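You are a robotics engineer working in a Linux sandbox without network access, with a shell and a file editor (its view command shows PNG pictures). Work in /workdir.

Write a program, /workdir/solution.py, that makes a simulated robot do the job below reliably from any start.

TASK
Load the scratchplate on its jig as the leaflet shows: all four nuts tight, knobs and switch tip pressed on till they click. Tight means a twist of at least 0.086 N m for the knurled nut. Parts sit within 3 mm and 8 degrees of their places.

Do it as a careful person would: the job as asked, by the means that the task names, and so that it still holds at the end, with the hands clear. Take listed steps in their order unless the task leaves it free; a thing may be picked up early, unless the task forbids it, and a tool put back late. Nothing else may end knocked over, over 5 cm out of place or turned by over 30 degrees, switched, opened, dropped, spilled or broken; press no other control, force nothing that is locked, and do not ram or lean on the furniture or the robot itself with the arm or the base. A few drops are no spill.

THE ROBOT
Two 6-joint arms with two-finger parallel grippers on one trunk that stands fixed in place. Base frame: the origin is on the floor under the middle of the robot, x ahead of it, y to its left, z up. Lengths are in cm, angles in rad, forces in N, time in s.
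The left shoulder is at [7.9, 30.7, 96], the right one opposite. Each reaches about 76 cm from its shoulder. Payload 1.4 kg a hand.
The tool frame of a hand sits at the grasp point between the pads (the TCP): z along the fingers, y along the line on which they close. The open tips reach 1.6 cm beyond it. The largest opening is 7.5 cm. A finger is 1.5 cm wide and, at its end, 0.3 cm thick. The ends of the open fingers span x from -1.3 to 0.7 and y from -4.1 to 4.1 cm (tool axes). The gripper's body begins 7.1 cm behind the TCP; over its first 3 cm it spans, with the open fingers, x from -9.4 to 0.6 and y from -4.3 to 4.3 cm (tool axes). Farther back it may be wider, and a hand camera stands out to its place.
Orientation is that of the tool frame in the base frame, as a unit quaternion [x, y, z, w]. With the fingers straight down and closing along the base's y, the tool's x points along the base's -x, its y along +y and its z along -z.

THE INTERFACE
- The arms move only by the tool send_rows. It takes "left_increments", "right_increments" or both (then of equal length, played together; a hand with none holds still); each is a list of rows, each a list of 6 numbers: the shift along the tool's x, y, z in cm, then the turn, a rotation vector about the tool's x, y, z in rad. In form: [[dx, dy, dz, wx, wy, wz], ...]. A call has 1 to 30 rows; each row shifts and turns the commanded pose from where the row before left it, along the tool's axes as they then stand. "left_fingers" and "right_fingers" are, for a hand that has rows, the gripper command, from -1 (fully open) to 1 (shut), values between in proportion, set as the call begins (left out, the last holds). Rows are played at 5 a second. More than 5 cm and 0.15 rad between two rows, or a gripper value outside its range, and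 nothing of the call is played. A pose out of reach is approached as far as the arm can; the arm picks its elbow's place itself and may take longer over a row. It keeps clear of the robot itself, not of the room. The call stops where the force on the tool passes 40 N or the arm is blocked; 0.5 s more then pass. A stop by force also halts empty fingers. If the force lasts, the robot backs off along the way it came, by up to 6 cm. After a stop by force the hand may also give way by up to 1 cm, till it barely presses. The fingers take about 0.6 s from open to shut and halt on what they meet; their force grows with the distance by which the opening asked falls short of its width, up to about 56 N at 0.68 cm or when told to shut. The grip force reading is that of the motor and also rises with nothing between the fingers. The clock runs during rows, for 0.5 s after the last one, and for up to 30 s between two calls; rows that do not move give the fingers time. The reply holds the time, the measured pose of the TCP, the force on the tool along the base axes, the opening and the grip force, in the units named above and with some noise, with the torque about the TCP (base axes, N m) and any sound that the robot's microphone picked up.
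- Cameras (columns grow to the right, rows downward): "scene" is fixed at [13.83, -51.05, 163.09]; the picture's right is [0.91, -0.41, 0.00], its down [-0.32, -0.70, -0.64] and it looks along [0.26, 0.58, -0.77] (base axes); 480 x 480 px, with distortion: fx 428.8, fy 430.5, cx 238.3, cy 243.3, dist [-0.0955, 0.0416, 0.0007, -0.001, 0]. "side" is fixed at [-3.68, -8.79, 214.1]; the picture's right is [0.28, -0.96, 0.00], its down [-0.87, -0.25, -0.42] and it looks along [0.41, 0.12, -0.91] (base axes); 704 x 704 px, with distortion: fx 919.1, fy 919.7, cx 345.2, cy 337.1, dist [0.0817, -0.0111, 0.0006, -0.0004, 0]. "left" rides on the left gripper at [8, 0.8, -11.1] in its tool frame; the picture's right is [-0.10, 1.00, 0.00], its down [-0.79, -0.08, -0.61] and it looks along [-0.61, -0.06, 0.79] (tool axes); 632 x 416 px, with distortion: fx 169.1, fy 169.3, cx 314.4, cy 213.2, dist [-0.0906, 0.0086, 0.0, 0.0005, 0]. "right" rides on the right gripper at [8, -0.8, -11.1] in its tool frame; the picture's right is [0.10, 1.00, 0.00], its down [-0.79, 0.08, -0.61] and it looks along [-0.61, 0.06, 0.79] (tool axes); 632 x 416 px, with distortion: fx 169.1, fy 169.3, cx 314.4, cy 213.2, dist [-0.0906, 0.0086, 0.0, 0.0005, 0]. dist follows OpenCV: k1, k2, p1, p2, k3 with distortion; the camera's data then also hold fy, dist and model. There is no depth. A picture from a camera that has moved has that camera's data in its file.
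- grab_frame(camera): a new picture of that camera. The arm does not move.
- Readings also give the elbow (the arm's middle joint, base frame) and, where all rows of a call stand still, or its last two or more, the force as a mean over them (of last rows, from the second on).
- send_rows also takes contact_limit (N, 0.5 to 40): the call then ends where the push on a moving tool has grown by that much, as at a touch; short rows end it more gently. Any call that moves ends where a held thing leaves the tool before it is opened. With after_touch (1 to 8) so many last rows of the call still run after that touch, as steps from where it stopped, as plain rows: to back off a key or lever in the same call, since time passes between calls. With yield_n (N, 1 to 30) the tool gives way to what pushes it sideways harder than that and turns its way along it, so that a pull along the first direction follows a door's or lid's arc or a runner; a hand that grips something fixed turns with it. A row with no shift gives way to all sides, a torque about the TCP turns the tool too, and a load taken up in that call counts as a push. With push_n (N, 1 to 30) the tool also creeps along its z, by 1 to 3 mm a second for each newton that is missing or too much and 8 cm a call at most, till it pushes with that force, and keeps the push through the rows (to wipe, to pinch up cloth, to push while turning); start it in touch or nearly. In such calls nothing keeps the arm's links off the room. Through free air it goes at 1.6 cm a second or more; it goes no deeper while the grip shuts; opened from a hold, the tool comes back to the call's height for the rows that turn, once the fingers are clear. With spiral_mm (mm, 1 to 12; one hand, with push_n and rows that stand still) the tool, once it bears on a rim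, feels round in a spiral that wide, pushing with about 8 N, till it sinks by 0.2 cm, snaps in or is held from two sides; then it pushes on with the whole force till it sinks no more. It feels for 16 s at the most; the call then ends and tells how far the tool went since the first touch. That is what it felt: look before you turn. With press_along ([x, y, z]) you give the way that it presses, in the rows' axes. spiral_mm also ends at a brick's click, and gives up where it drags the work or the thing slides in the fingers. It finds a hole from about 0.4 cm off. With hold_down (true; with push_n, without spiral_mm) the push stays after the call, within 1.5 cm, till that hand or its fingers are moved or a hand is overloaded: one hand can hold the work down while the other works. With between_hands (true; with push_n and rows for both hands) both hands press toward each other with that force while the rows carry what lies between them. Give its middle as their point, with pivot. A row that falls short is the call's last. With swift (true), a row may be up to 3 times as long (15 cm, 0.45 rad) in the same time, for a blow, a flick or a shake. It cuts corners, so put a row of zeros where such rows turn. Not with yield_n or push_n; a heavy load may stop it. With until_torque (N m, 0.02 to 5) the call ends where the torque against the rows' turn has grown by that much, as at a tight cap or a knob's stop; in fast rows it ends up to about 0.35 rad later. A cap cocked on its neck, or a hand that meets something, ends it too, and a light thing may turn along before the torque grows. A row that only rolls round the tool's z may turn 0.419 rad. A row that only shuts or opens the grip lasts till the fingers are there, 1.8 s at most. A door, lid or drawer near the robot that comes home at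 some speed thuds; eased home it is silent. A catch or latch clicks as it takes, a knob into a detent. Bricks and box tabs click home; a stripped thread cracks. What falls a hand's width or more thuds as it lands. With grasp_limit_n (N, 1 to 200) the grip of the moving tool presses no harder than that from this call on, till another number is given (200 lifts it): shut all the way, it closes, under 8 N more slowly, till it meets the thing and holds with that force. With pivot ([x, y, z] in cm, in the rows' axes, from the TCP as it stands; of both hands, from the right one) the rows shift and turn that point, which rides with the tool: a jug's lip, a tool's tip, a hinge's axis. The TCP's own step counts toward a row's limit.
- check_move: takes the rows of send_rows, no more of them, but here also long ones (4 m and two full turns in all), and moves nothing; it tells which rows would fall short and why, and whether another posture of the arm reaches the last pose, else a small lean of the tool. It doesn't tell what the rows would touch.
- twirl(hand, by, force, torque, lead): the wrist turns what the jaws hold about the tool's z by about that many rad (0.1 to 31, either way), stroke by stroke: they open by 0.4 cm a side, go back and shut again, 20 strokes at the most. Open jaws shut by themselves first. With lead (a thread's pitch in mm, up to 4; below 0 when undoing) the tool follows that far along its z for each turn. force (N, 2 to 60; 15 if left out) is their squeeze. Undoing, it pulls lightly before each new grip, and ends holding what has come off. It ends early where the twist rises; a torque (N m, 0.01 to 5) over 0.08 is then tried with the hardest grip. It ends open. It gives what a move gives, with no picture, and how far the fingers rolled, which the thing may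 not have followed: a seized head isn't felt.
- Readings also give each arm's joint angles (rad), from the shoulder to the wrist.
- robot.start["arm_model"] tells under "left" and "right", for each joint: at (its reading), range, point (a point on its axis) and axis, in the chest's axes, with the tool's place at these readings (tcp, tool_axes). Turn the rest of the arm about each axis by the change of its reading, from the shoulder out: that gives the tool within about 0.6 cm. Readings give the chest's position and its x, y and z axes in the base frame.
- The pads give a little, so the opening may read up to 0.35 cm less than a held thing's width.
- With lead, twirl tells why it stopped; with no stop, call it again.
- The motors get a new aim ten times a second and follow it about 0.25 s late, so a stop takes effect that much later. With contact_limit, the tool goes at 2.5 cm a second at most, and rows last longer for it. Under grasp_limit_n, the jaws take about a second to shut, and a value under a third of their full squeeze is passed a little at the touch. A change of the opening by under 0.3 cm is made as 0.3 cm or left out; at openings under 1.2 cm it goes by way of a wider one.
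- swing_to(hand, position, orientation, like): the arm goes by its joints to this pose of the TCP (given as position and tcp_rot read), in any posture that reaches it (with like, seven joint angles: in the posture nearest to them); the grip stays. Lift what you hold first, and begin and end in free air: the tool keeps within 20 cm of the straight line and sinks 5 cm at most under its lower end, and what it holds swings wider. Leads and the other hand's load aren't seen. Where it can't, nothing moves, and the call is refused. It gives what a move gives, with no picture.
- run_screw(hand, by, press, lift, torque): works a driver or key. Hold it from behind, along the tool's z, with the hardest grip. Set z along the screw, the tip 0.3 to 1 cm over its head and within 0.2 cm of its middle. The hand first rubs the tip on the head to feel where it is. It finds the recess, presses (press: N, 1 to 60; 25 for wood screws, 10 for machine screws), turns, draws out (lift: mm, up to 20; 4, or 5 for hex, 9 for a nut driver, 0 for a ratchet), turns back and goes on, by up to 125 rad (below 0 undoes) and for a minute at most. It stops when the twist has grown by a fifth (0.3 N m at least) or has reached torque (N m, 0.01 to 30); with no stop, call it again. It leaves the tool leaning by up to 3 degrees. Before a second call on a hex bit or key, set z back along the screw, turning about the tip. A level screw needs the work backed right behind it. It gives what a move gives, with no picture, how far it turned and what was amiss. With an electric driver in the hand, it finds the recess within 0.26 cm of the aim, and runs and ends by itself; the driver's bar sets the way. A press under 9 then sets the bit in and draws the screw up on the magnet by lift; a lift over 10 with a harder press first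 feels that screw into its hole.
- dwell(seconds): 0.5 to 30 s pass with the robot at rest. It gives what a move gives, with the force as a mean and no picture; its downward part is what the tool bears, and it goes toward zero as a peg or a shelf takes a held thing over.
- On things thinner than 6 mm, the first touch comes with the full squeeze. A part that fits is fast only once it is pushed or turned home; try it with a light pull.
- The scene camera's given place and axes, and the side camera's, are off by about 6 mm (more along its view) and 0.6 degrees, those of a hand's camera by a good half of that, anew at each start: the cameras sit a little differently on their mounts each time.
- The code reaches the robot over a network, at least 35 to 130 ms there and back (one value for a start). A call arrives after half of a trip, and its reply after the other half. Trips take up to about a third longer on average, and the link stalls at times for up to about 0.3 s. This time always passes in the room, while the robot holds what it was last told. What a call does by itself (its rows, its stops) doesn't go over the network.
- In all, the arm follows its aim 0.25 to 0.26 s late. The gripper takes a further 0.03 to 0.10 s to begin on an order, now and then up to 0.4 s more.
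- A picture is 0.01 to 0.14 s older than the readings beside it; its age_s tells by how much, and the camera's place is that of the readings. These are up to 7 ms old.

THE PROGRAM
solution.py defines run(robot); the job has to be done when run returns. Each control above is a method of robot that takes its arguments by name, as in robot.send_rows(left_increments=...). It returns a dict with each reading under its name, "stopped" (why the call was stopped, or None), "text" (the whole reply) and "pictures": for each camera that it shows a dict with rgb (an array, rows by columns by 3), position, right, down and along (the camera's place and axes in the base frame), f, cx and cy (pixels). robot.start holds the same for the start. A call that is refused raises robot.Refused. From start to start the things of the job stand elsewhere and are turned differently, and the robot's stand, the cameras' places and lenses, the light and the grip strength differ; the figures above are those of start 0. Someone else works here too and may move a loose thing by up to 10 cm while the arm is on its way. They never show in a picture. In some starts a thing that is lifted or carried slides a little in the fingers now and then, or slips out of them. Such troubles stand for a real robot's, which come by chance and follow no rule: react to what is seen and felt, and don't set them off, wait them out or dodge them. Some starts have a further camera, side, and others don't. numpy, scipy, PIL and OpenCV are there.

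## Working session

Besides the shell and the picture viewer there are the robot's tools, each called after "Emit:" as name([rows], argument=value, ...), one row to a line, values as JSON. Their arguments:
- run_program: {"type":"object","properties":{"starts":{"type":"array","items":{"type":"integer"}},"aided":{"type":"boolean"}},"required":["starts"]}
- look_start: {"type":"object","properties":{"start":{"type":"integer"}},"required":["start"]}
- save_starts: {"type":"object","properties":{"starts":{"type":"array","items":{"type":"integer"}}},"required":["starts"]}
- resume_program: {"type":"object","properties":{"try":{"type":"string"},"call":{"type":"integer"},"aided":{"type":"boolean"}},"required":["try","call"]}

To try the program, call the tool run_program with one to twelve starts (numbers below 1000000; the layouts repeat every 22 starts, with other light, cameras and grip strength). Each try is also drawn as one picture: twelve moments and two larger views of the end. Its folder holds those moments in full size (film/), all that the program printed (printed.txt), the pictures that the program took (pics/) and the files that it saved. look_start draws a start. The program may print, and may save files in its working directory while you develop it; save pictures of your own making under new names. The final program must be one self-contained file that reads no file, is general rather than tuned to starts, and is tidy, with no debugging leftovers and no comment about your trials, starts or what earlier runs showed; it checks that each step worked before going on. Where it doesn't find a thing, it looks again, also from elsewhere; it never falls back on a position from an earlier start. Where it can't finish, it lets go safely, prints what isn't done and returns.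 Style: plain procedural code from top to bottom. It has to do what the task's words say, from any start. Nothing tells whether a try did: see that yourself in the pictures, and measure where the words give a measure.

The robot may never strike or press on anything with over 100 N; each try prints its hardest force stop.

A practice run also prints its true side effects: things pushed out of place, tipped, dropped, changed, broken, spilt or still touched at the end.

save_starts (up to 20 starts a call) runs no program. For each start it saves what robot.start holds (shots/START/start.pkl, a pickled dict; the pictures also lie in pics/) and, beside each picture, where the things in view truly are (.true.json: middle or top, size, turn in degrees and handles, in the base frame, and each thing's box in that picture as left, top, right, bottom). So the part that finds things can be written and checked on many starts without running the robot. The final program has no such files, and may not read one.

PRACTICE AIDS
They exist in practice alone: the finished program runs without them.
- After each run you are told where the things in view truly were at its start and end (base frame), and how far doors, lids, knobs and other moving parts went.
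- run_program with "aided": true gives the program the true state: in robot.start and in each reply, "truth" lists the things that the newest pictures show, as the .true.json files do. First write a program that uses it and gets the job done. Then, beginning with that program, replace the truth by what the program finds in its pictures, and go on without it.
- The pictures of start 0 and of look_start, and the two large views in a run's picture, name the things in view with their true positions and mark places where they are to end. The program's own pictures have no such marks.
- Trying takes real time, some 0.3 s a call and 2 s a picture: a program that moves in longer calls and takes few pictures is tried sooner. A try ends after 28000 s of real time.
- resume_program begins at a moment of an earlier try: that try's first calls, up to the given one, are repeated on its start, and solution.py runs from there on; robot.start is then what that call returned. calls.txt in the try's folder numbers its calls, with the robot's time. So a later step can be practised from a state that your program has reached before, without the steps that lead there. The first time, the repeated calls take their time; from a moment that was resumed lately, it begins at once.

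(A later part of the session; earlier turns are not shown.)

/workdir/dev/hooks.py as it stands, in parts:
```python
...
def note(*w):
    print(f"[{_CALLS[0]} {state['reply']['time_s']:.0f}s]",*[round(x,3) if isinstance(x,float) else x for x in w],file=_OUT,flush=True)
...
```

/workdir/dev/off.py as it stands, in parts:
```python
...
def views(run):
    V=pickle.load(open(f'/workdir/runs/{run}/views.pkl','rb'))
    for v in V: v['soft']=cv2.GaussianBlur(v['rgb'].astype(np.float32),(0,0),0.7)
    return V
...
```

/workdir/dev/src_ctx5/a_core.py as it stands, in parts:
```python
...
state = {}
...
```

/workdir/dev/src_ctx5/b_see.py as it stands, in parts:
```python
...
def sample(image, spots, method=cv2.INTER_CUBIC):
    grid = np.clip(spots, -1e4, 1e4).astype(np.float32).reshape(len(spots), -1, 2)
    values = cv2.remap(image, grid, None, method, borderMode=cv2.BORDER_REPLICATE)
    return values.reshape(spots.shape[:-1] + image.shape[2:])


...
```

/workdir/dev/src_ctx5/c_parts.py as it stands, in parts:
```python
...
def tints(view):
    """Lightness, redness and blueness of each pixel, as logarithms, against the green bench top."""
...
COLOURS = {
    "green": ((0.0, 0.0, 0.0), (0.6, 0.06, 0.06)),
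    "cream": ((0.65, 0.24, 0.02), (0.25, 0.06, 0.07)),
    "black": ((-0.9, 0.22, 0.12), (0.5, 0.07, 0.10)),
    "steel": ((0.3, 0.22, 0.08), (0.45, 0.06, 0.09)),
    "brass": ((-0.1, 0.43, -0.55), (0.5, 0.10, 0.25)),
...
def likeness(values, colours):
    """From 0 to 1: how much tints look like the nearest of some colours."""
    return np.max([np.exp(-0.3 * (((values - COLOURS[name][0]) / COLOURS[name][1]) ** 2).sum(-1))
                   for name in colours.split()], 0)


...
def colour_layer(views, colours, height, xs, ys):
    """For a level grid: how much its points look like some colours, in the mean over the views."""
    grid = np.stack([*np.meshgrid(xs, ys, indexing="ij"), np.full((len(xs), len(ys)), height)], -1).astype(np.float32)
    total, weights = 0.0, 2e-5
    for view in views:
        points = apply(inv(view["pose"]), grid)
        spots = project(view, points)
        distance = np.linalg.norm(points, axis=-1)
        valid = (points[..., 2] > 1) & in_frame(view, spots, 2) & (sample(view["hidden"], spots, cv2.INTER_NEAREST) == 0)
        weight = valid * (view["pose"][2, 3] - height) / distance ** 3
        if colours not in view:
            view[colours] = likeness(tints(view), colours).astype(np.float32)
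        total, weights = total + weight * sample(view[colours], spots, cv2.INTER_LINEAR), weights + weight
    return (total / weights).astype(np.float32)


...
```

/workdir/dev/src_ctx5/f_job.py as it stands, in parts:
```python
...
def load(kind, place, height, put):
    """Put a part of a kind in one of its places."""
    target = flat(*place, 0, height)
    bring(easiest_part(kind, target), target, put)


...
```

```bash
cd /workdir; cat src/e_hands.py
```

```text
# ------------------------------------------------------------------ survey

BENCH_REGION = (-27.5, 16, -52, 20)
LOOKOUTS = {"left": [(-8, 6), (-19, 9), (-19, -6), (-19, -22), (-19, -38), (-6, -32), (-4, -14)],
            "right": [(-14, -20), (-6, -22), (-6, -38), (-20, -40), (-20, -26)]}


def lookout(hand, spot, height=13.0):
    """A pose within reach that has the hand's camera as nearly as may be over a spot."""
    heading = outward(hand, spot)
    back, lean = (grid.ravel() for grid in np.meshgrid(np.arange(0, 40, 2.0), (-0.3, -0.15, 0, 0.15, 0.3), indexing="ij"))
    poses = hand_pose((0, 0, height), heading, lean)
    way = np.array(spot) - np.outer(back, [np.cos(heading), np.sin(heading)]) - apply(poses, (8, 0, -11))[:, :2]
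    poses = shift(*way.T) @ poses
    return poses[np.argmax(arm_room(hand, poses) > 0.1)]


def vantage(hand, point, bearing):
    """A free pose from which the hand's camera sees a point closely and slantwise from a bearing, or None."""
    heading, lean, slant, distance = (grid.ravel() for grid in np.meshgrid(
        np.arange(24) * np.pi / 12, np.arange(-0.3, 1.0, 0.15), (0.6, 0.75, 0.9), (13.0, 15.0, 17.0, 20.0, 23.0), indexing="ij"))
    way = np.stack([np.cos(bearing) * np.cos(slant), np.sin(bearing) * np.cos(slant), np.sin(slant)], -1)
    cameras = hand_pose((0, 0, 0), heading, lean) @ state[hand]["mount"]
    cameras[:, :3, 3] = point + way * distance[:, None]
    poses, (right, down, along) = cameras @ inv(state[hand]["mount"]), apply(inv(cameras), point).T
    framed = (abs(right) < 1.45 * along) & (down > -0.95 * along) & (down < 0.25 * abs(right) - 0.12 * along)
    maps = height_maps()
    scores = merit(hand, raised(poses, -0.7), FULL_OPENING, maps) - 0.25 * distance - 2 * slant
    scores[~framed | (clearance(raised(poses, -0.8), FULL_OPENING, maps) < 3)] = -np.inf
    return poses[np.argmax(scores)] if np.isfinite(scores.max()) else None


def take_turn(hand):
    """Get the other arm out of the way. The right one is calibrated when it is first needed."""
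    park("right" if hand == "left" else "left")
    if hand == "right" and not state[hand]["practised"]:
        state[hand]["practised"] = True
        look_round(hand, LOOKOUTS[hand][:2])
        practise(hand)


def look_round(hand, spots, height=13.0):
    """Views from over some spots."""
    take_turn(hand)
    views = []
    for spot in spots:
        travel(hand, lookout(hand, spot, height), FULL_OPENING, settled=False)
        views.append(look(hand))
    return views


def practise(hand):
    """Views of the jig in varied postures, which teach the arm its errors."""
    views = []
    for corner, heading, opening in (((-2, -4, 8), -0.5, 5.0), ((2, 4, 8), 0.4, 3.5), ((-12, -8, 9), 0.7, 7.5),
                                     ((-14, 2, 9), -0.9, 6.0), ((-16, -14, 9), 1.3, 7.5)):
        pose = easiest(hand, corner, heading)
        if arm_room(hand, pose[None])[0] > 0.1:
            travel(hand, pose, opening, settled=False)
            views.append(look(hand))
    return views


def of_kind(kind, placed=None):
    return [part for part in state["parts"] if part["kind"] == kind and placed in (None, part["placed"])]


def add_missing(views, least, region=BENCH_REGION):
    """Add the parts that the views show and that are not known yet; True if none is missing then."""
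    for kind, count in COUNTS.items():
        missing = count - len(of_kind(kind))
        if missing:
            state["parts"] += [part for score, part in identify(views, kind, state["parts"], region)[:missing] if score > least]
    return all(len(of_kind(kind)) == count for kind, count in COUNTS.items())


def survey():
    """Find the jig, calibrate the left arm on it, and find the parts and the room round them."""
    park("right")
    find_jig()
    look("left")
    views = look_round("left", LOOKOUTS["left"]) + practise("left")
    if not add_missing(views, 1.25):
        views += look_round("left", [(2, 10), (4, -16), (-14, 14)], 10.0) + look_round("right", LOOKOUTS["right"])
        add_missing(views, 0.9)
    map_room(views)


def seek(part):
    """Look for a part that is not where it was thought to be: near there first, then all over the bench."""
    state["parts"] = [one for one in state["parts"] if one is not part]
    x, y = part["pose"][:2, 3]
    views = []
    for hand, spots, least in (("left", [(x - 6, min(y, 9)), (x - 12, y - 8)], 1.4), ("left", LOOKOUTS["left"], 1.2),
                               ("right", LOOKOUTS["right"], 1.0)):
        views += look_round(hand, spots)
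        for score, found in identify(views, part["kind"], state["parts"], BENCH_REGION)[:1]:
            if score > least:
                part.update(found, views=[])
                state["parts"].append(part)
                return
    raise Trouble("the %s was not found" % part["kind"])


def inspect_tip(tip):
    """Find from two sides how the switch tip lies or stands, and which of its ends is the open one."""
    for _ in range(4):
        middle, axis = apply(tip["pose"], (0, 0, 0.78)), tip["pose"][:3, 2]
        along = np.arctan2(axis[1], axis[0]) if abs(axis[2]) < 0.8 else outward("left", middle) + 0.75 * np.pi
        views, ends = [], []
        for hand, quarters in (("left", (0, 2)), ("right", (0, 2)), ("left", (1, 3)), ("right", (1, 3))):
            for quarter in quarters if hand == "left" or not ends or quarters[0] else ():
                pose = vantage(hand, middle, along + quarter * np.pi / 2) if len(views) < 2 else None
                if pose is not None and quarter not in ends:
                    take_turn(hand)
                    travel(hand, pose, FULL_OPENING, settled=False)
                    views.append(look(hand))
                    ends.append(quarter)
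        tip["pose"], miss = fit_tip(views, tip["pose"]) if len(views) > 1 else (tip["pose"], np.inf)
        axis = tip["pose"][:3, 2]
        rays = [view["pose"][:3, 3] - middle for view in views]
        end_on = [end_darkness(view, tip["pose"]) for view, ray in zip(views, rays) if abs(ray @ axis) > 0.48 * norm(ray)]
        note("tip", ends, miss, apply(tip["pose"], (0, 0, 0.78)), axis, end_on)
        if miss < 0.3 and end_on:
            if sum(end * (darkness - 0.7 + 0.4 * abs(axis[2])) for darkness, end in end_on) > 0:
                tip["pose"] = tip["pose"] @ shift(0, 0, 1.56) @ turn(0, np.pi)
            tip["views"] = views
            return
        if miss > 0.6:
            seek(tip)
    raise Trouble("the switch tip could not be made out")


# ---------------------------------------------------------- pick and place

SQUEEZE = {"cap": 20, "pickup": 30, "plate": 40, "nut": 30, "switch": 30}


def height_of(part):
    return points_of(part["kind"], part["pose"])[:, 2].max()


def surroundings(part):
    """The solids that may hide a part."""
    near = [one for one in state["parts"] if norm(one["pose"][:2, 3] - part["pose"][:2, 3]) < 16]
    return solids(near, part) + [JIG_BODY["planes"]]


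def level_frame(tool, point):
    """Level axes at a point, with y along the line on which the fingers close."""
    return flat(point[0], point[1], np.arctan2(tool[1, 1], tool[0, 1]) - np.pi / 2, point[2])


def refit_held(hand, view, spread, pose=None):
    """Refine where the held part sits in the hand; returns how well its edges fit."""
    part = state[hand]["held"]
    pose = part["pose"] if pose is None else pose
    frame = level_frame(view["tool"], apply(view["tool"], (0, 0, 1)))
    part["pose"], fit = fit_pose([view], SHAPES[part["kind"]], pose, np.array(spread), surroundings(part), frame)
    part["grip"] = inv(view["tool"]) @ part["pose"]
    return fit


def find_again(part, view):
    """Correct a loose part's pose by a close view; False if the part has to be planned for anew."""
    kind, before = part["kind"], part["pose"]
    if kind == "tip":
        part["pose"], miss = fit_tip(part["views"] + [view] * 3, before)
        note("  tip", miss, to_six(inv(before) @ part["pose"]))
        if miss > 0.35 or part["pose"][:3, 2] @ before[:3, 2] < 0.9:
            part.update(pose=before, views=[])
        return bool(part["views"])
    found, edges, colours = pin_down([view], kind, before, 0.7, surroundings(part))
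    note("  fit", edges, colours, to_six(inv(before) @ found), view["agree"])
    if edges + colours < 0.6:
        seek(part)
        return False
    part["pose"] = found
    return norm(found[:3, 3] - before[:3, 3]) < 0.5


def pick(part, plan):
    """Take a part as planned. False if it stood elsewhere or was missed; its pose is then found anew."""
    hand, kind = plan["hand"], part["kind"]
    take_turn(hand)
    tool = part["pose"] @ plan["approach"]
    above = height_of(part) + 0.9 - corner_of(tool)[2]
    travel(hand, raised(tool, above), plan["opening"])
    note("pick", kind, hand, hand_angles(tool))
    if not find_again(part, look(hand)):
        return False
    found = part["pose"]
    tool = found @ plan["approach"]
    move(hand, raised(tool, above - 0.3), tool, step=0.7, shake=6)
    blocked = lag(hand)[2] < -0.3
    width = 0.0 if blocked else fingers(hand, 0, SQUEEZE.get(kind, 45))
    note("  lag", lag(hand), "width", width, plan["width"], reading(hand, "finger_force"), tr(part))
    crosswise = kind == "switch" and upright(part) and min(width, plan["width"]) > 1.35 and (width > 1.59) != (plan["width"] > 1.6)
    if crosswise or not -0.45 < width - plan["width"] < 0.2:
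        fingers(hand, plan["opening"])
        move(hand, raised(tool, above))
        part.update(pose=found @ turn(2, crosswise * np.pi / 2), views=[], misses=part.get("misses", 0) + 1)
        if part["misses"] % 2 == 0 and not crosswise:
            seek(part)
        return False
    state[hand]["held"] = part
    if kind == "nut" and 1.0 < found[2, 3] < 2.0:
        state["parts"].append(dict(kind="peg", pose=shift(*found[:2, 3]), placed=True))
    part.update(grip=inv(where(hand)) @ found, planned=inv(plan["grip"]), width=width, placed=False, views=[], home=found)
    view = look(hand, steady=False)
    guess = view["tool"] @ inv(plan["grip"])
    if np.allclose(plan["grip"][:3, :3], plan["approach"][:3, :3]):
        guess = raised(guess, found[2, 3] - guess[2, 3])
        guess[:3, :3] = found[:3, :3]
        along = level_frame(view["tool"], found[:3, 3])[:3, 0]
        guess[:3, 3] += along * ((found[:3, 3] - guess[:3, 3]) @ along)
    part["grip"] = inv(view["tool"]) @ guess
    if kind != "tip":
        fit = refit_held(hand, view, (0.15, 0.04, 0.03, 0.005, 0.01, 0.04 * (kind not in ROUND)), guess)
        note("  held", fit, to_six(part["grip"] @ plan["grip"]), view["agree"])
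    return True


def slid(hand, view):
    """Whether the held part has slid in the fingers. If so, its new place in them is found."""
    part = state[hand]["held"]
    if reading(hand, "gripper_width") < min(part["width"] - 0.4, 0.3):
        raise Dropped(hand)
    shape, others, frame = SHAPES[part["kind"]], surroundings(part), level_frame(view["tool"], apply(view["tool"], (0, 0, 1)))
    if part["kind"] == "plate":
        before, (part["pose"], fit) = part["pose"], fit_plate([view], part["pose"], frame)
        part["grip"] = inv(view["tool"]) @ part["pose"]
        note("  plate slid?", fit, to_six(inv(before) @ part["pose"]), tr(part))
        return fit < 0.4 or norm(to_six(inv(before) @ part["pose"]) * [1, 1, 1, 5, 5, 5]) > 0.9
    x, z = (grid.ravel() for grid in np.meshgrid(np.linspace(-0.3, 0.3, 9), np.linspace(-0.3, 0.3, 9)))

    def search(forth, up, pitch, size):
        ways = shift(forth + size * x, 0, up + size * z) @ turn(1, pitch)
        return search_pose([view], shape, frame @ ways @ inv(frame) @ part["pose"], others)

    before = search(0, 0, 0, 0.25)[1]
    found, after = max((search(forth, up, pitch, 1) for forth in (-1.2, -0.6, 0, 0.6, 1.2) for up in (-1.2, -0.6, 0, 0.6)
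                        for pitch in (-0.3, -0.15, 0, 0.15, 0.3)), key=lambda fit: fit[1])
    note("  slid?", before, after, to_six(inv(frame) @ found @ inv(part["pose"]) @ frame), part["pose"][:3, 3], tr(part))
    if after < before + 0.12:
        return False
    refit_held(hand, view, (0.2, 0.03, 0.2, 0.005, 0.08, 0.01), found)
    return True


def misfit(part, target):
    """How far a part is from a target sideways, and how far it is turned."""
    off = to_six(inv(target) @ part["pose"])
    return norm(off[:2]), abs(off[5]) * (part["kind"] not in ROUND)


def align(hand, target, within=0.07):
    """Bring the held part to a pose in free air, by the picture."""
    part = state[hand]["held"]
    for _ in range(3):
        settle(hand, target @ inv(part["grip"]), within=0.06, tries=2)
        view = look(hand)
        note("  align", to_six(inv(target) @ part["pose"]), view["agree"])
        aside, turned = misfit(part, target)
        if aside < within and turned < 0.01:
            break
    return view


def descend(hand, pose, wiggle=0.04):
    """Go slowly down to a pose, circling a little on the way."""
    start = state[hand]["aim"]
    way = to_six(inv(start) @ pose)
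    count = 3 + int(6 * norm(way[:3]))
    path = [shift(wiggle * np.cos(k), wiggle * np.sin(k)) @ start @ to_pose(way * k / count) for k in range(1, count)]
    return glide(hand, path + [pose])


def rub(hand, pose, pivot, goal, sizes, twist):
    """Press lightly and circle round a tool pose, following what gives way, till the fingers are down at a height."""
    angles = np.arange(1, 11) * np.pi / 5
    for k, size in enumerate(sizes):
        circle = flat(pivot[0] + size * np.cos(angles), pivot[1] + size * np.sin(angles), twist * np.sin(angles + 2.4 * k))
        glide(hand, circle @ shift(-pivot[0], -pivot[1]) @ pose, 0.35)
        height = corner_of(where(hand))[2]
        note("    rub", size, height - goal, lag(hand)[:3])
        if height < goal:
            return True
        pose = raised(pose, height - corner_of(pose)[2])
    return False


def let_go(hand, gap=0.3):
    """Take the pressure off, open a little and go up clear of the part."""
    part = state[hand]["held"]
    move(hand, where(hand), shake=4)
    fingers(hand, part["width"] + 0.2 + 2 * gap)
    state[hand]["held"] = None
    here = state[hand]["aim"]
    move(hand, raised(here, height_of(part) + 0.9 - corner_of(here)[2]), step=0.8, rest=1)


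def set_down(hand, pose):
    """Let the held part down at a pose on the bench."""
    part = state[hand]["held"]
    kind = part["kind"]
    travel(hand, raised(pose, 0.6) @ inv(part["grip"]))
    if slid(hand, look(hand)):
        descend(hand, raised(state[hand]["aim"], points_of(kind, pose)[:, 2].min() - points_of(kind, part["pose"])[:, 2].min() - 0.15))
    else:
        descend(hand, raised(pose, -0.1) @ inv(part["grip"]))
    carry(hand, where(hand))
    let_go(hand)
    middle = points_of(kind, part["pose"]).mean(0)
    if pose[2, 2] > 0.8:
        pose = flat(0, 0, yaw_of(pose), 1.2 * (kind == "plate"))
    part["pose"] = shift(*(middle - points_of(kind, pose).mean(0))[:2]) @ pose


def put_aside(hand):
    """Put the held part down to take it anew: the plate on its stand, the others on a bare place."""
    part = state[hand]["held"]
    kind, maps = part["kind"], height_maps(part)
    level = grounded(kind, shift(*-part["home"][:2, 3]) @ part["home"])
    poses = np.array([part["home"]] if kind == "plate" else [flat(*spot, yaw) @ level for yaw in np.arange(12) * np.pi / 6
                                                             for spot in free_spots(kind, maps, HANDY)])
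    tools = poses @ inv(part["planned"])
    angles = np.array([hand_angles(tool)[0] - outward(hand, tool[:3, 3]) for tool in tools])
    scores = merit(hand, tools, part["width"] + 0.8, maps) - 0.04 * np.linalg.norm(poses[:, :2, 3] - HANDY, axis=1)
    set_down(hand, poses[np.argmax(scores - 0.3 * abs(wrap(angles)))])


def back_off():
    """After an arm was blocked, lift it a little."""
    for hand in SIDE:
        if not state[hand]["parked"]:
            play(hand, [shift(0, 0, up) @ state[hand]["command"] for up in (1.0, 2.0, 3.0, 3.0)])
            state[hand]["aim"] = where(hand)


def bring(part, target, put):
    """Take a part to its place, where put(hand, target) fits it, and cope with what goes wrong on the way."""
    for _ in range(16):
        try:
            for hand in SIDE:
                if state[hand]["held"]:
                    put_aside(hand)
            if not any(one is part for one in state["parts"]):
                seek(part)
            if part["kind"] == "tip" and not part["views"]:
                inspect_tip(part)
            plan = plan_move(part, target) if upright(part) else plan_righting(part)
            note("plan", part["kind"], plan["hand"], plan["final"], plan["merit"])
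            if not pick(part, plan):
                continue
            if not plan["final"]:
                set_down(plan["hand"], plan["target"])
            elif put(plan["hand"], plan["target"]):
                part["placed"] = True
                return
        except Dropped as dropped:
            hand = dropped.args[0]
            carry(hand, where(hand))
            note("DROPPED", part["kind"], part["pose"][:3, 3], tr(part))
            state[hand]["held"] = None
            state["parts"] = [one for one in state["parts"] if one is not part]
        except Blocked as blocked:
            note("BLOCKED", blocked)
            back_off()
    raise Trouble("the %s could not be put in its place" % part["kind"])
```

```bash
cd /workdir; cat src/f_job.py src/g_fasten.py src/h_run.py dev/hooks.py; cat dev/off.py
```

```text
# ------------------------------------------------------------- loose fits

# For each kind: the height of its underside when seated and when it first meets what takes it,
# and how far to turn it to and fro when it does not go in.
SEATS = {"pickup": (2.2, 2.6, 0.02), "cap": (2.42, 4.05, 0.025), "switch": (1.03, 2.6, 0.05), "pot": (2.1, 2.6, 0.13),
         "jack": (1.4, 2.6, 0.05)}


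def come_over(hand, hover):
    """Carry the held part to a pose just over its place; False if it has slid in the fingers."""
    travel(hand, raised(hover, 1.1) @ inv(state[hand]["held"]["grip"]))
    if slid(hand, look(hand)):
        return False
    align(hand, hover)
    return True


def lower(hand, target, rim, twist=0.0):
    """Bring the held part past the rim at which it may catch, down to a target; False if it does not get there."""
    part = state[hand]["held"]
    drop = rim - target[2, 3]
    on_rim, hover = raised(target, drop), raised(target, drop + 0.2)
    if not come_over(hand, hover):
        return False
    for sizes in ((0.07, 0.14), (0.08, 0.15, 0.22, 0.15), (0.1, 0.2, 0.3, 0.37, 0.25, 0.15)):
        descend(hand, raised(on_rim, -min(drop + 0.12, 0.5)) @ inv(part["grip"]))
        view = look(hand, steady=False)
        note("  first", to_six(inv(target) @ part["pose"]), view["agree"], tr(part))
        if part["pose"][2, 3] > rim - 0.27:
            tool = on_rim @ inv(part["grip"])
            move(hand, raised(tool, 0.25), tool, step=0.3)
            if rub(hand, tool, target[:2, 3], corner_of(tool)[2] - 0.27, sizes, twist):
                carry(hand, where(hand))
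                part["grip"] = inv(where(hand)) @ raised(target, part["pose"][2, 3] - target[2, 3])
            view = look(hand, steady=False)
            note("  rubbed", to_six(inv(target) @ part["pose"]), view["agree"], tr(part))
        if target[2, 3] + 0.12 < part["pose"][2, 3] <= rim - 0.27:
            descend(hand, raised(target, -0.15) @ inv(part["grip"]), 0.06)
            view = look(hand, steady=False)
            note("  down", to_six(inv(target) @ part["pose"]), view["agree"], tr(part))
        if part["pose"][2, 3] < target[2, 3] + min(0.3, 0.45 * drop) and misfit(part, target)[0] < 0.35:
            return True
        move(hand, raised(hover, 0.2) @ inv(part["grip"]), step=0.4, rest=2)
        if slid(hand, look(hand)):
            return False
        align(hand, hover)
    return False


def sits(hand, part, target):
    """Whether a part that was let go is down in its place. If it is caught higher up, its pose is corrected."""
    view, shape, others = look(hand), SHAPES[part["kind"]], surroundings(part)
    size = abs(points_of(part["kind"], np.eye(4))).max(0)
    seated = search_pose([view], shape, nudges(target, 0.08, 5), others)[1]
    poses = [target @ shift(0, 0, lift) @ turn(axis, share * min(lift / size[1 - axis], 0.3))
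             for lift in (0.2, 0.3, 0.45, 0.6, 0.9, 1.2, 1.6) for axis, share in ((0, 0), (0, -1), (0, 1), (1, -1), (1, 1))
             if lift < SEATS[part["kind"]][1] - target[2, 3] + 0.1]
    found, caught = max((search_pose([view], shape, nudges(pose, 0.08, 5), others) for pose in poses), key=lambda fit: fit[1])
    note("  sits?", seated, caught, to_six(inv(target) @ found), tr(part))
    part["pose"] = target if caught < seated + 0.08 else found
    return caught < seated + 0.08


def insert(hand, target):
    """Lower the held part into its pocket, or a cap over its pickup, and let go."""
    part = state[hand]["held"]
    if not lower(hand, target, *SEATS[part["kind"]][1:]):
        return False
    let_go(hand)
    return sits(hand, part, target)


def easiest_part(kind, target):
    """The loose part of a kind that is easiest to bring to a target. If none is known, it is looked for."""
    def ease(part):
        try:
            return plan_move(part, target)["merit"]
        except Trouble:
            return -np.inf

    loose = of_kind(kind, False) or [dict(kind=kind, pose=shift(*HANDY), placed=False)]
    return max(loose, key=ease) if len(loose) > 1 else loose[0]


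def load(kind, place, height, put):
    """Put a part of a kind in one of its places."""
    target = flat(*place, 0, height)
    bring(easiest_part(kind, target), target, put)


# --------------------------------------------------------------- the plate

PLATE_TOP = 3.85
CAP_TOP = 4.24
HOLE_MIDDLES = np.c_[STUDS + SLOTS, np.zeros(7)]


def thread_plate(hand, target):
    """Lower the held plate over the shafts till the fingertips are just over the caps; False if it has slid too far."""
    plate = state[hand]["held"]
    travel(hand, raised(target, 3.1) @ inv(plate["grip"]))
    for _ in range(14):
        view = look(hand)
        plate["pose"], fit = fit_plate([view], plate["pose"], level_frame(view["tool"], apply(view["tool"], (0, 0, 1))))
        plate["grip"] = inv(view["tool"]) @ plate["pose"]
        level = target @ inv(plate["grip"])
        last = np.clip(CAP_TOP + 0.08 - apply(level, PAD)[:, 2].min() + target[2, 3], 4.55, 5.3)
        holes = apply(plate["pose"], HOLE_MIDDLES[:3])
        aside, highest = np.linalg.norm((holes - HOLE_MIDDLES[:3])[:, :2], axis=1).max(), holes[:, 2].max()
        note("  plate", fit, to_six(inv(target) @ plate["pose"]), aside, last, view["agree"], tr(plate))
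        if fit < 0.42 or merit(hand, raised(level, last - target[2, 3] + 0.5)[None], plate["width"], height_maps(plate))[0] < -9:
            return False
        if highest < min(last + 0.25, 5.45) and aside < 0.3:
            return True
        if highest < 5.55 and aside < 0.3:
            descend(hand, raised(level, last - target[2, 3]), 0.02)
        elif highest > 6.0 and aside < 0.1 and plate["pose"][2, 2] > 0.9995:
            descend(hand, raised(level, 5.3 - target[2, 3]), 0.02)
        else:
            settle(hand, raised(state[hand]["aim"], max(0, 6.15 - plate["pose"][2, 3])), raised(level, 6.15 - target[2, 3]),
                   step=0.5, within=0.06, tries=2)
    return False


def fingertips_on(hand, point):
    """The most upright pose in which the open fingers stand on the plate to both sides of a point."""
    leans = np.arange(0.1, 0.95, 0.05)
    poses = hand_pose(point, 0.0, leans)
    return poses[np.argmax(merit(hand, raised(poses, 0.1), 5.3, height_maps(of_kind("plate")[0])) - leans)]


def lay_plate(hand, over):
    """Put the plate on, and work it down over the bushings and the caps with the fingertips."""
    plate, target = state[hand]["held"], raised(over, POST_TOP - over[2, 3])
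    if not thread_plate(hand, target):
        return False
    let_go(hand)
    plate["pose"] = raised(target, 0.35)
    state["ground"] = np.maximum(state["ground"], np.float32(1.3) * state["stand"])
    spots = np.array([(-2.2, 2.0, 0), (-2.2, -3.6, 0), (2.5, 2.0, 0)])
    for attempt in range(8):
        travel(hand, fingertips_on(hand, (-4.0, 0, 7.2)), 5.3)
        plate["pose"], fit = fit_plate([look(hand)], plate["pose"], plate["pose"])
        rises = apply(plate["pose"], HOLE_MIDDLES)[:, 2] - target[2, 3]
        note("  laid", fit, to_six(inv(target) @ plate["pose"]), rises.max(), tr(plate))
        if fit > 0.45 and rises.max() < 0.22 and misfit(plate, target)[0] < 0.25:
            plate["pose"] = target
            return True
        spot = spots[np.argsort(-apply(plate["pose"], spots)[:, 2])[attempt // 2 % 3]]
        touch = apply(plate["pose"] if fit > 0.45 else raised(target, 0.5), spot + [0, 0, 0.25])
        tool = fingertips_on(hand, [*spot[:2], touch[2]])
        on_plate = shift(*(touch - spot)[:2]) @ tool
        travel(hand, raised(on_plate, 0.5))
        glide(hand, [raised(on_plate, 0.2), on_plate, on_plate, on_plate, tool, tool], [0, 0, 0.3, 0.4, 0.4, 0.4], 0.5)
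        rub(hand, tool, spot, PLATE_TOP + 0.08, ((0.06, 0.12), (0.1, 0.17, 0.24, 0.12))[attempt % 2], 0.012)
        move(hand, raised(tool, 0.7), step=0.4)
    raise Trouble("the plate does not go down")


# ---------------------------------------------------- nuts, knobs and tip

BUSHING_TOPS = (4.32, 4.32, 4.32, 4.45)
SHAFT_TOPS = (5.96, 5.72, 5.72, 4.75)
PITCH = 0.075
NUT_TWIST = 0.15
NUT_OPENING = 2.4


def stud_at(target):
    return int(np.argmin([norm(target[:2, 3] - stud) for stud in STUDS]))


def free_arc(hand, stud, tool, maps):
    """The first and last heading of the widest clockwise arc round a stud that a tool pose about the origin can follow."""
    headings = outward(hand, stud) + np.arange(1.8, -1.81, -0.1)
    poses = flat(*stud, headings) @ tool
    elbows = inverse(hand, read_pose(hand, poses))[0][:, 2]
    free = (arm_room(hand, poses) > 0.1) & (elbows > 0.72) & (clearance(raised(poses, 0.15), NUT_OPENING + 0.3, maps) > 0)
    runs = [run for run in np.split(np.arange(len(free)), np.flatnonzero(np.diff(free)) + 1) if free[run[0]]]
    run = max(runs, key=len, default=[18])
    spare = max(0, len(run) - 25) // 2
    return headings[run[spare]], headings[run[-1 - spare]]


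def nut_arc(hand, stud):
    """A tool pose about the origin for turning a nut, as upright as the reach allows, and the ends of its arc."""
    maps, options = height_maps(), []
    for lean in np.arange(0.1, 0.8, 0.05):
        tool = pad_pose(lean, PLATE_TOP + 0.02, PLATE_TOP + 0.4)
        first, last = free_arc(hand, stud, tool, maps)
        options.append((np.log(first - last + 0.01) - 2.5 * lean, tool, first, last))
    _, tool, first, last = max(options, key=lambda option: option[0])
    if first - last < 0.3:
        raise Trouble("a nut is out of reach")
    return tool, first, last


def swing(hand, stud, tool, heading, step, wait, shake=0, **options):
    """Turn the hand round a stud to a heading, by step a row and after some rows of waiting; returns how far it got."""
    arm = state[hand]
    start = heading + wrap(hand_angles(arm["aim"])[0] - heading)
    headings = np.r_[[start] * wait, np.linspace(start, heading, int(abs(heading - start) / step) + 2)[1:]]
    poses = flat(*stud, headings) @ tool
    reads = list(commands(hand, poses))
    if step < 0.15:
        reads = fine_steps(hand, arm["command"], reads)
    arm["aim"] = poses[-1]
    play(hand, reads + (shaken(hand, reads[-1], shake, 0.6) if shake else []), swift=step > 0.15, **options)
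    return abs(wrap(hand_angles(arm["aim"])[0] - start))


def has_nut(hand):
    return abs(reading(hand, "gripper_width") - 1.48) < 0.2


def run_down(hand, stud, tool, first, last, height):
    """Run a nut nearly down from a height, in quick strokes with a light grip; False if the fingers keep missing it."""
    misses = 0
    while height > PLATE_TOP + 0.05 and misses < 3:
        level = raised(tool, max(0.08, height - PLATE_TOP - 0.2))
        angle = swing(hand, stud, level, last, 0.3, 1, opening=1.25, grasp_limit_n=200)
        misses = 0 if has_nut(hand) else misses + 1
        height -= has_nut(hand) * angle * PITCH / (2 * np.pi)
        ended = lag(hand)[:3], reading(hand, "gripper_width"), reading(hand, "finger_force"), reading(hand, "wrist_torque")[2]
        swing(hand, stud, level, first, 0.3, 1, 3, opening=NUT_OPENING)
        note("    run", height, *ended, lag(hand)[:3])
        learn(hand, 0.4)
    return misses < 3


def tighten(hand, stud, tool, first, last):
    """Turn a nut on with a hard grip, till twice in a row the twist passes what is asked for."""
    firm = misses = 0
    for _ in range(24):
        angle = swing(hand, stud, tool, max(last, first - 1.6), 0.14, 4, opening=0, grasp_limit_n=50, until_torque=NUT_TWIST)
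        resists = "torque" in (state["reply"]["stopped"] or "") or reading(hand, "wrist_torque")[2] > NUT_TWIST + 0.15
        firm, misses = ((firm + 1) * resists, 0) if has_nut(hand) else (firm, misses + 1)
        note("    tighten", angle, resists, reading(hand, "gripper_width"), reading(hand, "wrist_torque")[2], lag(hand)[:3])
        if firm == 2 or misses == 4:
            break
        swing(hand, stud, raised(tool, 0.04), first, 0.28, 3, 4, opening=NUT_OPENING, grasp_limit_n=200)
    fingers(hand, NUT_OPENING, rows=4)
    return firm == 2


def nut_height(hand, nut, stud):
    """How high on its stud the nut is seen, and how well its edges fit there."""
    view = look(hand)
    pose, fit = max((search_pose([view], SHAPES["nut"], nudges(shift(*stud, z), 0.05, 3), surroundings(nut))
                     for z in np.arange(PLATE_TOP - 0.1, 4.6, 0.05)), key=lambda found: found[1])
    note("  nut at", pose[2, 3], fit, view["agree"], tr(nut))
    return pose[2, 3], fit


def screw_on(hand, target):
    """Set the held nut on its bushing, start it, run it down and tighten it."""
    nut, index = state[hand]["held"], stud_at(target)
    stud, top = STUDS[index], BUSHING_TOPS[index]
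    tool = inv(nut["grip"])
    tool = turn(2, -hand_angles(tool)[0]) @ shift(0, 0, top) @ tool
    first, last = free_arc(hand, stud, tool, height_maps(nut))
    if first > last:
        target = flat(*stud, yaw_of(turn(2, first) @ tool @ nut["grip"]), top)
    if not lower(hand, target, SHAFT_TOPS[index]):
        return False
    if first > last:
        swing(hand, stud, raised(tool, -0.15), last, 0.12, 0)
    let_go(hand)
    nut["pose"] = target
    tool, first, last = nut_arc(hand, stud)
    note("  arc", hand_angles(tool), first, last)
    height = top - 0.02
    for _ in range(3):
        start = flat(*stud, first) @ tool
        travel(hand, raised(start, 1.6), NUT_OPENING)
        nut_height(hand, nut, stud)
        settle(hand, raised(start, 0.3), within=0.08)
        tight = run_down(hand, stud, tool, first, last, height) and tighten(hand, stud, tool, first, last)
        move(hand, raised(state[hand]["aim"], 1.6), step=0.6, rest=2)
        height, fit = nut_height(hand, nut, stud)
        if tight:
            nut["pose"] = shift(*stud, PLATE_TOP)
            return True
        if fit < 0.2:
            break
    state["parts"] = [part for part in state["parts"] if part is not nut]
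    return False


def press_on(hand, target):
    """Put the held knob or tip on its shaft and press, harder and harder, till it clicks."""
    part, state["heard"] = state[hand]["held"], []
    if not lower(hand, target, SHAFT_TOPS[stud_at(target)]):
        return False
    tool, rise = target @ inv(part["grip"]), give(hand, measured(hand))[1]
    for force in range(5, 33, 3):
        clicked = any("snap" in sound or "click" in sound for sound in state["heard"])
        carry(hand, where(hand))
        if clicked or misfit(part, target)[0] > 0.5:
            break
        glide(hand, [tool] * 2, force * rise, 0.4)
        note("    press", force, lag(hand)[:3], reading(hand, "ft_force"))
    if not any("snap" in sound or "click" in sound for sound in state["heard"]):
        move(hand, where(hand), raised(where(hand), 2.0), step=0.5)
        return False
    let_go(hand)
    part["pose"] = raised(target, -0.1)
    look(hand)
    note("  pressed on", tr(part))
    return True


# ----------------------------------------------------------------- the job

# The leaflet's steps in their order: the kind of part, its place, its height there, and how it is fitted.
STEPS = ([("pickup", slot, SEATS["pickup"][0], insert) for slot in SLOTS]
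         + [("cap", slot, SEATS["cap"][0], insert) for slot in SLOTS]
         + [(kind, STUDS[k], SEATS[kind][0], insert) for kind, k in (("pot", 1), ("pot", 2), ("jack", 3), ("switch", 0))]
         + [("plate", (0, 0), 4.7, lay_plate)]
         + [("nut", stud, top, screw_on) for stud, top in zip(STUDS, BUSHING_TOPS)]
         + [("tip", STUDS[0], 5.35, press_on), ("knob", STUDS[1], 4.6, press_on), ("knob", STUDS[2], 4.6, press_on)])


def withdraw():
    """Put down what is still held, and take both arms away."""
    for hand in SIDE:
        for action in ([put_aside] if state[hand]["held"] else []) + [park]:
            try:
                action(hand)
            except (Trouble, state["robot"].Refused):
                if state[hand]["held"]:
                    fingers(hand, state[hand]["held"]["width"] + 1.0)
                    state[hand]["held"] = None
                back_off()


def run(robot):
    begin(robot)
    done = 0
    try:
        survey()
        for step in STEPS:
            load(*step)
            done += 1
            checkpoint(step[0])
        print("The scratchplate is loaded.")
    except (Trouble, robot.Refused) as trouble:
        print("Stopped because %s. Not done: %s." % (trouble, ", ".join(step[0] for step in STEPS[done:])))
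    withdraw()


import pickle as _pk, time as _time
LIMIT=[2500,520];_LOG=[];_OUT=open('out.txt','w');_T0=_time.time();_CALLS=[0]
np.set_printoptions(precision=3,suppress=True,linewidth=200)
def note(*w):
    print(f"[{_CALLS[0]} {state['reply']['time_s']:.0f}s]",*[round(x,3) if isinstance(x,float) else x for x in w],file=_OUT,flush=True)
class _Spy:
    def __init__(s,r): s.r=r;s.start=r.start;s.Refused=r.Refused
    def __getattr__(s,n):
        f=getattr(s.r,n)
        def g(**k):
            x=f(**k);_CALLS[0]+=1
            if x.get('time_s',0)>LIMIT[0] or x.get('time_s',0)>state.get('ck_t',0)+LIMIT[1]: raise RuntimeError('dev time limit')
            if n!='grab_frame':
                L=[l for l in x['text'].split('\n') if not l.startswith(('time_s','left_','right_','chest','left joints','right joints','stops so far'))]
                if L and n!='check_move': note('  TEXT',n,' | '.join(L)[:600])
            if 'truth' in x and x['truth']: state['truth']=x['truth']
            return x
        return g
_look0=look
def look(*a,**k):
    v=_look0(*a,**k);v['call']=_CALLS[0];v['mount']=state[v['hand']]['mount'];v['bench']=state['bench'];v['truth']=state.get('truth')
    _LOG.append({k:x for k,x in v.items() if k not in('soft',)});return v
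def save():
    _pk.dump(_LOG,open('views.pkl','wb'))
    _pk.dump({k:v for k,v in state.items() if k not in('robot',)},open('state.pkl','wb'))
    note('real',_time.time()-_T0)
def truth(name):
    return [inv(state['bench'])@flat(t['centre'][0],t['centre'][1],rad(t['yaw']),74) for t in state['robot'].start['truth'] if name in t['name']]
main=run
def run(robot):
    import traceback
    try: main(_Spy(robot))
    except Exception: print(traceback.format_exc()[-150:]);note(traceback.format_exc())
    save()
def tr(part):
    kind=part['kind'];T=[t for t in state.get('truth',[]) if {'pickup':'coil','pot':'potent','tip':'tip','switch':'toggle'}.get(kind,kind) in t['name']]
    if not T: return None
    n=[t['centre'] for t in state['robot'].start['truth'] if 'nut' in t['name']]
    B=state['bench']
    if abs(yaw_of(B))<0.1 and len(n)==4: B=shift(n[0][0]+20.7,max(c[1] for c in n)+19.4,74)
    t=min(T,key=lambda t:norm(apply(inv(B),t['centre'])[:2]-part['pose'][:2,3]))
    return 'T',apply(inv(B),t['centre'])[:2].round(2).tolist(),t['yaw'],t['tilt'],np.round(np.array(t['foot_top_z'])-74,2).tolist()
def checkpoint(w=''):
    state['ck_t']=state['reply']['time_s']
    _pk.dump(dict({k:v for k,v in state.items() if k not in('robot','reply')},parts=[dict(p,views=[]) for p in state['parts']]),open('ck%d.pkl'%_CALLS[0],'wb'));note('CK',w)
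def resume(robot,path,call):
    state.clear();state.update(_pk.load(open('/workdir/runs/'+path,'rb')));state.update(robot=robot,reply=robot.start,ck_t=robot.start['time_s']);_CALLS[0]=call
    for h in SIDE: state[h].setdefault('doubt',9.0);state[h].setdefault('practised',bool(state[h]['sights']))
    for p in state['parts']: p.setdefault('views',[])
import sys,pickle,glob,os,json
_src=''.join(open(f).read() for f in sorted(glob.glob('/workdir/src/[a-y]_*.py')))
exec(compile(_src,'SRC','exec'))
np.set_printoptions(precision=3,suppress=True,linewidth=200)
def views(run):
    V=pickle.load(open(f'/workdir/runs/{run}/views.pkl','rb'))
    for v in V: v['soft']=cv2.GaussianBlur(v['rgb'].astype(np.float32),(0,0),0.7)
    return V
def load_state(run):
    state.clear(); state.update(pickle.load(open(f'/workdir/runs/{run}/state.pkl','rb')))
def sheet(ims,n,path='/workdir/v/a.png'):
    H=max(i.shape[0] for i in ims);W=max(i.shape[1] for i in ims)
    ims=[np.pad(i,((0,H-i.shape[0]),(0,W-i.shape[1]),(0,0))) for i in ims]
    while len(ims)%n: ims.append(np.zeros_like(ims[0]))
    cv2.imwrite(path,np.clip(np.vstack([np.hstack(ims[i:i+n]) for i in range(0,len(ims),n)]),0,255)[:,:,::-1].astype(np.uint8))
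def zoom(v,p,size=6,N=300,gain=1.0,lines=()):
    """virtual pinhole, upright, aimed at bench point p; size cm across"""
    c=v['pose'][:3,3];p=np.array(p,float);z=(p-c)/norm(p-c);x=np.cross(z,[0,0,1.]);x/=norm(x);y=np.cross(z,x)
    g=(np.arange(N)-N/2+.5)*size/N
    P=p+g[None,:,None]*x+g[:,None,None]*y
    im=np.clip(sample(v['rgb'].astype('f4'),pixels(v,P))*gain,0,255).astype(np.uint8).copy()
    for L,col in lines:
        d=np.asarray(L,float)-c;k=norm(p-c)/(d@z);uv=np.c_[d@x*k,d@y*k]*N/size+N/2-.5
        cv2.polylines(im,[np.round(uv*16).astype(np.int32)],True,col,1,cv2.LINE_AA,4)
    return im
def label(im,t):
    cv2.putText(im,str(t),(3,14),0,0.45,(255,255,0),1,cv2.LINE_AA);return im
def old_views(run):
    V=views(run)
    for v in V: v['pose']=shift(0,0,0.2)@v['pose']
    return V
def top(v,z,x0,x1,y0,y1,s,gain=1.):
    im,ok=from_above(v,z,np.arange(x1,x0,-1/s),np.arange(y1,y0,-1/s)); return np.clip(im*ok[...,None]*gain,0,255).astype('u1')
def grid(im,x1,y1,s,step):
    im=im.copy()
    for x in np.arange(np.floor(x1/step)*step,x1-im.shape[0]/s,-step):
        r=int(round((x1-x)*s)); im[r:r+1,::4]=255; cv2.putText(im,'%g'%x,(0,r-1),0,0.35,(255,255,0),1)
    for y in np.arange(np.floor(y1/step)*step,y1-im.shape[1]/s,-step):
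        c=int(round((y1-y)*s)); im[::4,c:c+1]=255; cv2.putText(im,'%g'%y,(c+1,10),0,0.35,(255,255,0),1)
    return im
def zoom_fit(v,shape,pose,size=6,N=300,gain=1.3,others=(),at=None):
    rows=shown_edges(v,shape,pose,others)
    p=apply(pose,[0,0,0 if isinstance(shape,np.ndarray) else max(s['top'] for s in shape)/2]) if at is None else np.array(at,float)
    im=zoom(v,p,size,N,gain)
    c=v['pose'][:3,3];z=(p-c)/norm(p-c);x=np.cross(z,[0,0,1.]);x/=norm(x);y=np.cross(z,x)
    d=apply(pose,rows[:,0])-c;k=norm(p-c)/(d@z);uv=np.c_[d@x*k,d@y*k]*N/size+N/2-.5
    for q in uv: cv2.circle(im,tuple(np.round(q*16).astype(int)),14,(255,0,255),-1,cv2.LINE_AA,4)
    return im
YAW0={'pickup':90,'cap':90,'switch':90,'pot':90,'jack':90,'nut':0,'knob':0}
NAME={'coil':'pickup','pickup cap':'cap','switch':'switch','potent':'pot','jack':'jack','nut':'nut','knob':'knob','plate':'plate'}
def truths(v,run=None):
    out=[]
    T=v['truth'] if run is None else [t for w in run for t in (w['truth'] or [])]
    for t in {tuple(t['centre']):t for t in T}.values():
        k=[b for a,b in NAME.items() if a in t['name']][0]
        out.append((k,inv(v['bench'])@flat(t['centre'][0],t['centre'][1],rad(t['yaw']+90),t['foot_top_z'][0])))
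    return out
def show(v,k=1,extra=()):
    im=cv2.resize(v['rgb'],None,fx=k,fy=k,interpolation=cv2.INTER_CUBIC).copy()
    cs,_=cv2.findContours(cv2.resize(v['hidden'],None,fx=k,fy=k),cv2.RETR_LIST,cv2.CHAIN_APPROX_NONE);cv2.drawContours(im,cs,-1,(0,255,255),1)
    for pts,col in [(JIG_EDGES[:,0],(255,0,255))]+list(extra):
        for q in pixels(v,pts)[apply(inv(v['pose']),pts)[:,2]>1]: cv2.circle(im,tuple(np.round(((q+.5)*k-.5)*16).astype(int)),10,col,-1,cv2.LINE_AA,4)
    return im
def plot(series,W=420,H=300,title=''):
    """series: list of (x,y)"""
    im=np.full((H,W,3),30,np.uint8);X=np.concatenate([np.ravel(s[0]) for s in series]);Y=np.concatenate([np.ravel(s[1]) for s in series])
    x0,x1,y0,y1=X.min(),X.max()+1e-9,Y.min(),Y.max()+1e-9
    f=lambda x,y:np.c_[10+(np.asarray(x)-x0)/(x1-x0)*(W-20),H-10-(np.asarray(y)-y0)/(y1-y0)*(H-40)]
    for L in (([x0,x1],[0,0]),([0,0],[y0,y1])): cv2.polylines(im,[f(*L).astype(np.int32)],False,(90,90,90))
    for s,c in zip(series,[(255,80,80),(80,255,80),(100,150,255),(255,255,0),(255,0,255),(0,255,255)]*5):
        P=f(s[0],s[1]);cv2.polylines(im,[(P*16).astype(np.int32)],False,c,1,cv2.LINE_AA,4)
        for p in P: cv2.circle(im,tuple((p*16).astype(int)),24,c,-1,cv2.LINE_AA,4)
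    return label(im,'%s x %.3g..%.3g y %.3g..%.3g'%(title,x0,x1,y0,y1))
```

```bash
cd /workdir; cp -r src dev/src_ctx6; python3 - <<'E'
import re
p='src/c_parts.py';s=open(p).read()
s=s.replace('''        if colours not in view:
            view[colours] = likeness(tints(view), colours).astype(np.float32)
        total, weights = total + weight * sample(view[colours], spots, cv2.INTER_LINEAR), weights + weight
''','''        total, weights = total + weight * sample(likeness(tints(view), colours), spots, cv2.INTER_LINEAR), weights + weight
''')
s=s.replace('''    return np.max([np.exp(-0.3 * (((values - COLOURS[name][0]) / COLOURS[name][1]) ** 2).sum(-1))
                   for name in colours.split()], 0)''','''    return np.max([np.exp(-0.3 * (((values - mean) / spread) ** 2).sum(-1))
                   for mean, spread in np.float32([COLOURS[name] for name in colours.split()])], 0)''')
open(p,'w').write(s)
p='dev/hooks.py';s=open(p).read()
s=s.replace("_LOG=[];","_LOG=open('views.pks','wb');cv2.setNumThreads(1);")
s=s.replace("    _LOG.append({k:x for k,x in v.items() if k not in('soft',)});return v","    _pk.dump(dict({k:x for k,x in v.items() if k not in('soft','tones','grain','tints','solids')},parts=[dict(p,views=[]) for p in state['parts']],held=[p is state[v['hand']]['held'] for p in state['parts']]),_LOG);_LOG.flush();return v")
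s=s.replace("    _pk.dump(_LOG,open('views.pkl','wb'))\n","")
s=s.replace("    _pk.dump({k:v for k,v in state.items() if k not in('robot',)},open('state.pkl','wb'))\n    note('real',_time.time()-_T0)","    for p in state['parts']: p['views']=[]\n    _pk.dump({k:v for k,v in state.items() if k not in('robot',)},open('state.pkl','wb'))\n    import resource;note('real',_time.time()-_T0,'cpu',_time.process_time(),'rss',resource.getrusage(0).ru_maxrss//1024)")
open(p,'w').write(s)
p='dev/off.py';s=open(p).read()
s=s.replace("""    V=pickle.load(open(f'/workdir/runs/{run}/views.pkl','rb'))
    for v in V: v['soft']=cv2.GaussianBlur(v['rgb'].astype(np.float32),(0,0),0.7)
    return V""","""    if os.path.exists(f'/workdir/runs/{run}/views.pks'):
        V=[];f=open(f'/workdir/runs/{run}/views.pks','rb')
        try:
            while 1: V.append(pickle.load(f))
        except (EOFError,pickle.UnpicklingError): pass
    else: V=pickle.load(open(f'/workdir/runs/{run}/views.pkl','rb'))
    if calls is not None: V=[v for v in V if v['call'] in calls]
    for v in V: v['soft']=cv2.GaussianBlur(v['rgb'].astype(np.float32),(0,0),0.7)
    return V""").replace("def views(run):","def views(run,calls=None):")
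open(p,'w').write(s)
E
ls dev; cat dev/mock.py | head -60; ls runs/011_start35 | head -30; du -sh runs; df -h /workdir | tail -1
```

```text
ba.py
ba0.pkl
ba1.pkl
base.py
close.pkl
col.py
det.py
det2.py
dims.py
dims2.py
e1.py
e2.py
e3.py
e4.py
e5.py
e6.py
e7.py
e8.py
e9.py
empty.py
fing.pkl
fing.py
hooks.py
inst.pkl
inst.py
jigfit.py
k2.py
k3.py
k4.py
k5.py
kin0.py
kinfit.py
known0.pkl
known1.pkl
lib0.py
m1.py
mock.py
mock_extra.py
obs.pkl
obs2.pkl
off.py
p1.py
p2.py
reloc.py
shape_try.py
src_ctx3
src_ctx4
src_ctx5
src_ctx6
t1.py
t10.py
t11.py
t12.py
t13.py
t14.py
t15.py
t16.py
t17.py
t18.py
t19.py
t2.py
t20.py
t3.py
t4.py
t5.py
t6.py
t7.py
t8.py
t9.py
tipm.sh
# logic test without physics or pictures: python3 dev/mock.py dev/eN.py run [run...]
exec(open('/workdir/dev/off.py').read())
import time,traceback,copy
K={**pickle.load(open('dev/known0.pkl','rb')),**pickle.load(open('dev/known1.pkl','rb'))}
VERB=os.environ.get('V')
def note(*w):
    if VERB or str(w[0]).isupper(): print('   ',*[round(x,2) if isinstance(x,float) else x for x in w])
class Mock:
    class Refused(Exception): pass
    def __init__(s,start):
        s.start=start;s.r=dict(start);s.P={};s.n=0
        for h in SIDE:
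            P=shift(start[h+'_position']);P[:3,:3]=Rotation.from_quat(start[h+'_tcp_rot']).as_matrix();s.P[h]=P
    def send_rows(s,**k):
        s.n+=1;s.r=dict(s.r,stopped=None,text='')
        for h in SIDE:
            for row in k.get(h+'_increments',[]):
                f=3 if k.get('swift') else 1;assert norm(row[:3])<=5*f and (norm(row[3:])<=0.15*f or norm(row[3:5])<1e-6),row
                s.P[h]=s.P[h]@to_pose(row);s.r['time_s']+=0.2
            if h+'_fingers' in k:
                w=(1-k[h+'_fingers'])*3.75;s.r[h+'_gripper_width']=w if w>0.01 else state.get('mock_width',0)
            s.r[h+'_position']=s.P[h][:3,3].copy();s.r[h+'_tcp_rot']=Rotation.from_matrix(s.P[h][:3,:3]).as_quat()
        s.r['time_s']+=0.7;return s.r
    def dwell(s,seconds): return s.r
def look(hand,steady=True):
    t=where(hand);carry(hand,t);state['pics']=state.get('pics',0)+1;state[hand]['sights']=[0]*9
    return dict(tool=t,agree=0,fixed=True,hand=hand,pose=t@CAMERA_MOUNT[hand])
def pin_down(views,kind,pose,*a,**k): return pose,0.8,0.8
def fit_pose(views,shape,pose,*a,**k): return pose,0.9
def search_pose(views,shape,poses,*a,**k): return poses[len(poses)//2],0.9
def find_jig(): move('left',hand_pose((40,26,19),0,0.35));set_bench(BENCH)
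def add_missing(*a,**k): state['parts']=copy.deepcopy(K[RUN]);return True
_mr=map_room
def map_room(v): _mr([v for v in views(RUN) if v['hand']=='left'])
_pick=pick
def pick(part,plan): state['mock_width']=plan['width']-0.1;return _pick(part,plan)
exec(open(sys.argv[1]).read())
if os.path.exists('dev/mock_extra.py'): exec(open('dev/mock_extra.py').read())
for n in sys.argv[2:]:
    RUN='008_start'+n;BENCH=views(RUN)[0]['bench'];st=pickle.load(open('shots/%d/start.pkl'%(int(n)%22),'rb'));r=Mock(st);t=time.time()
    print('==',n,BENCH[:2,3].round())
    try: main(r)
    except Exception: print(traceback.format_exc()[-600:])
    print('   calls',r.n,'pics',state.get('pics'),'robot %.0fs cpu %.0fs'%(r.r['time_s'],time.time()-t))
calls.txt
film
film.png
out.txt
pics
printed.txt
solution.py
state.pkl
views.pkl
3.4G	runs
/dev/vda        252G  5.4G   76G   7% /
```

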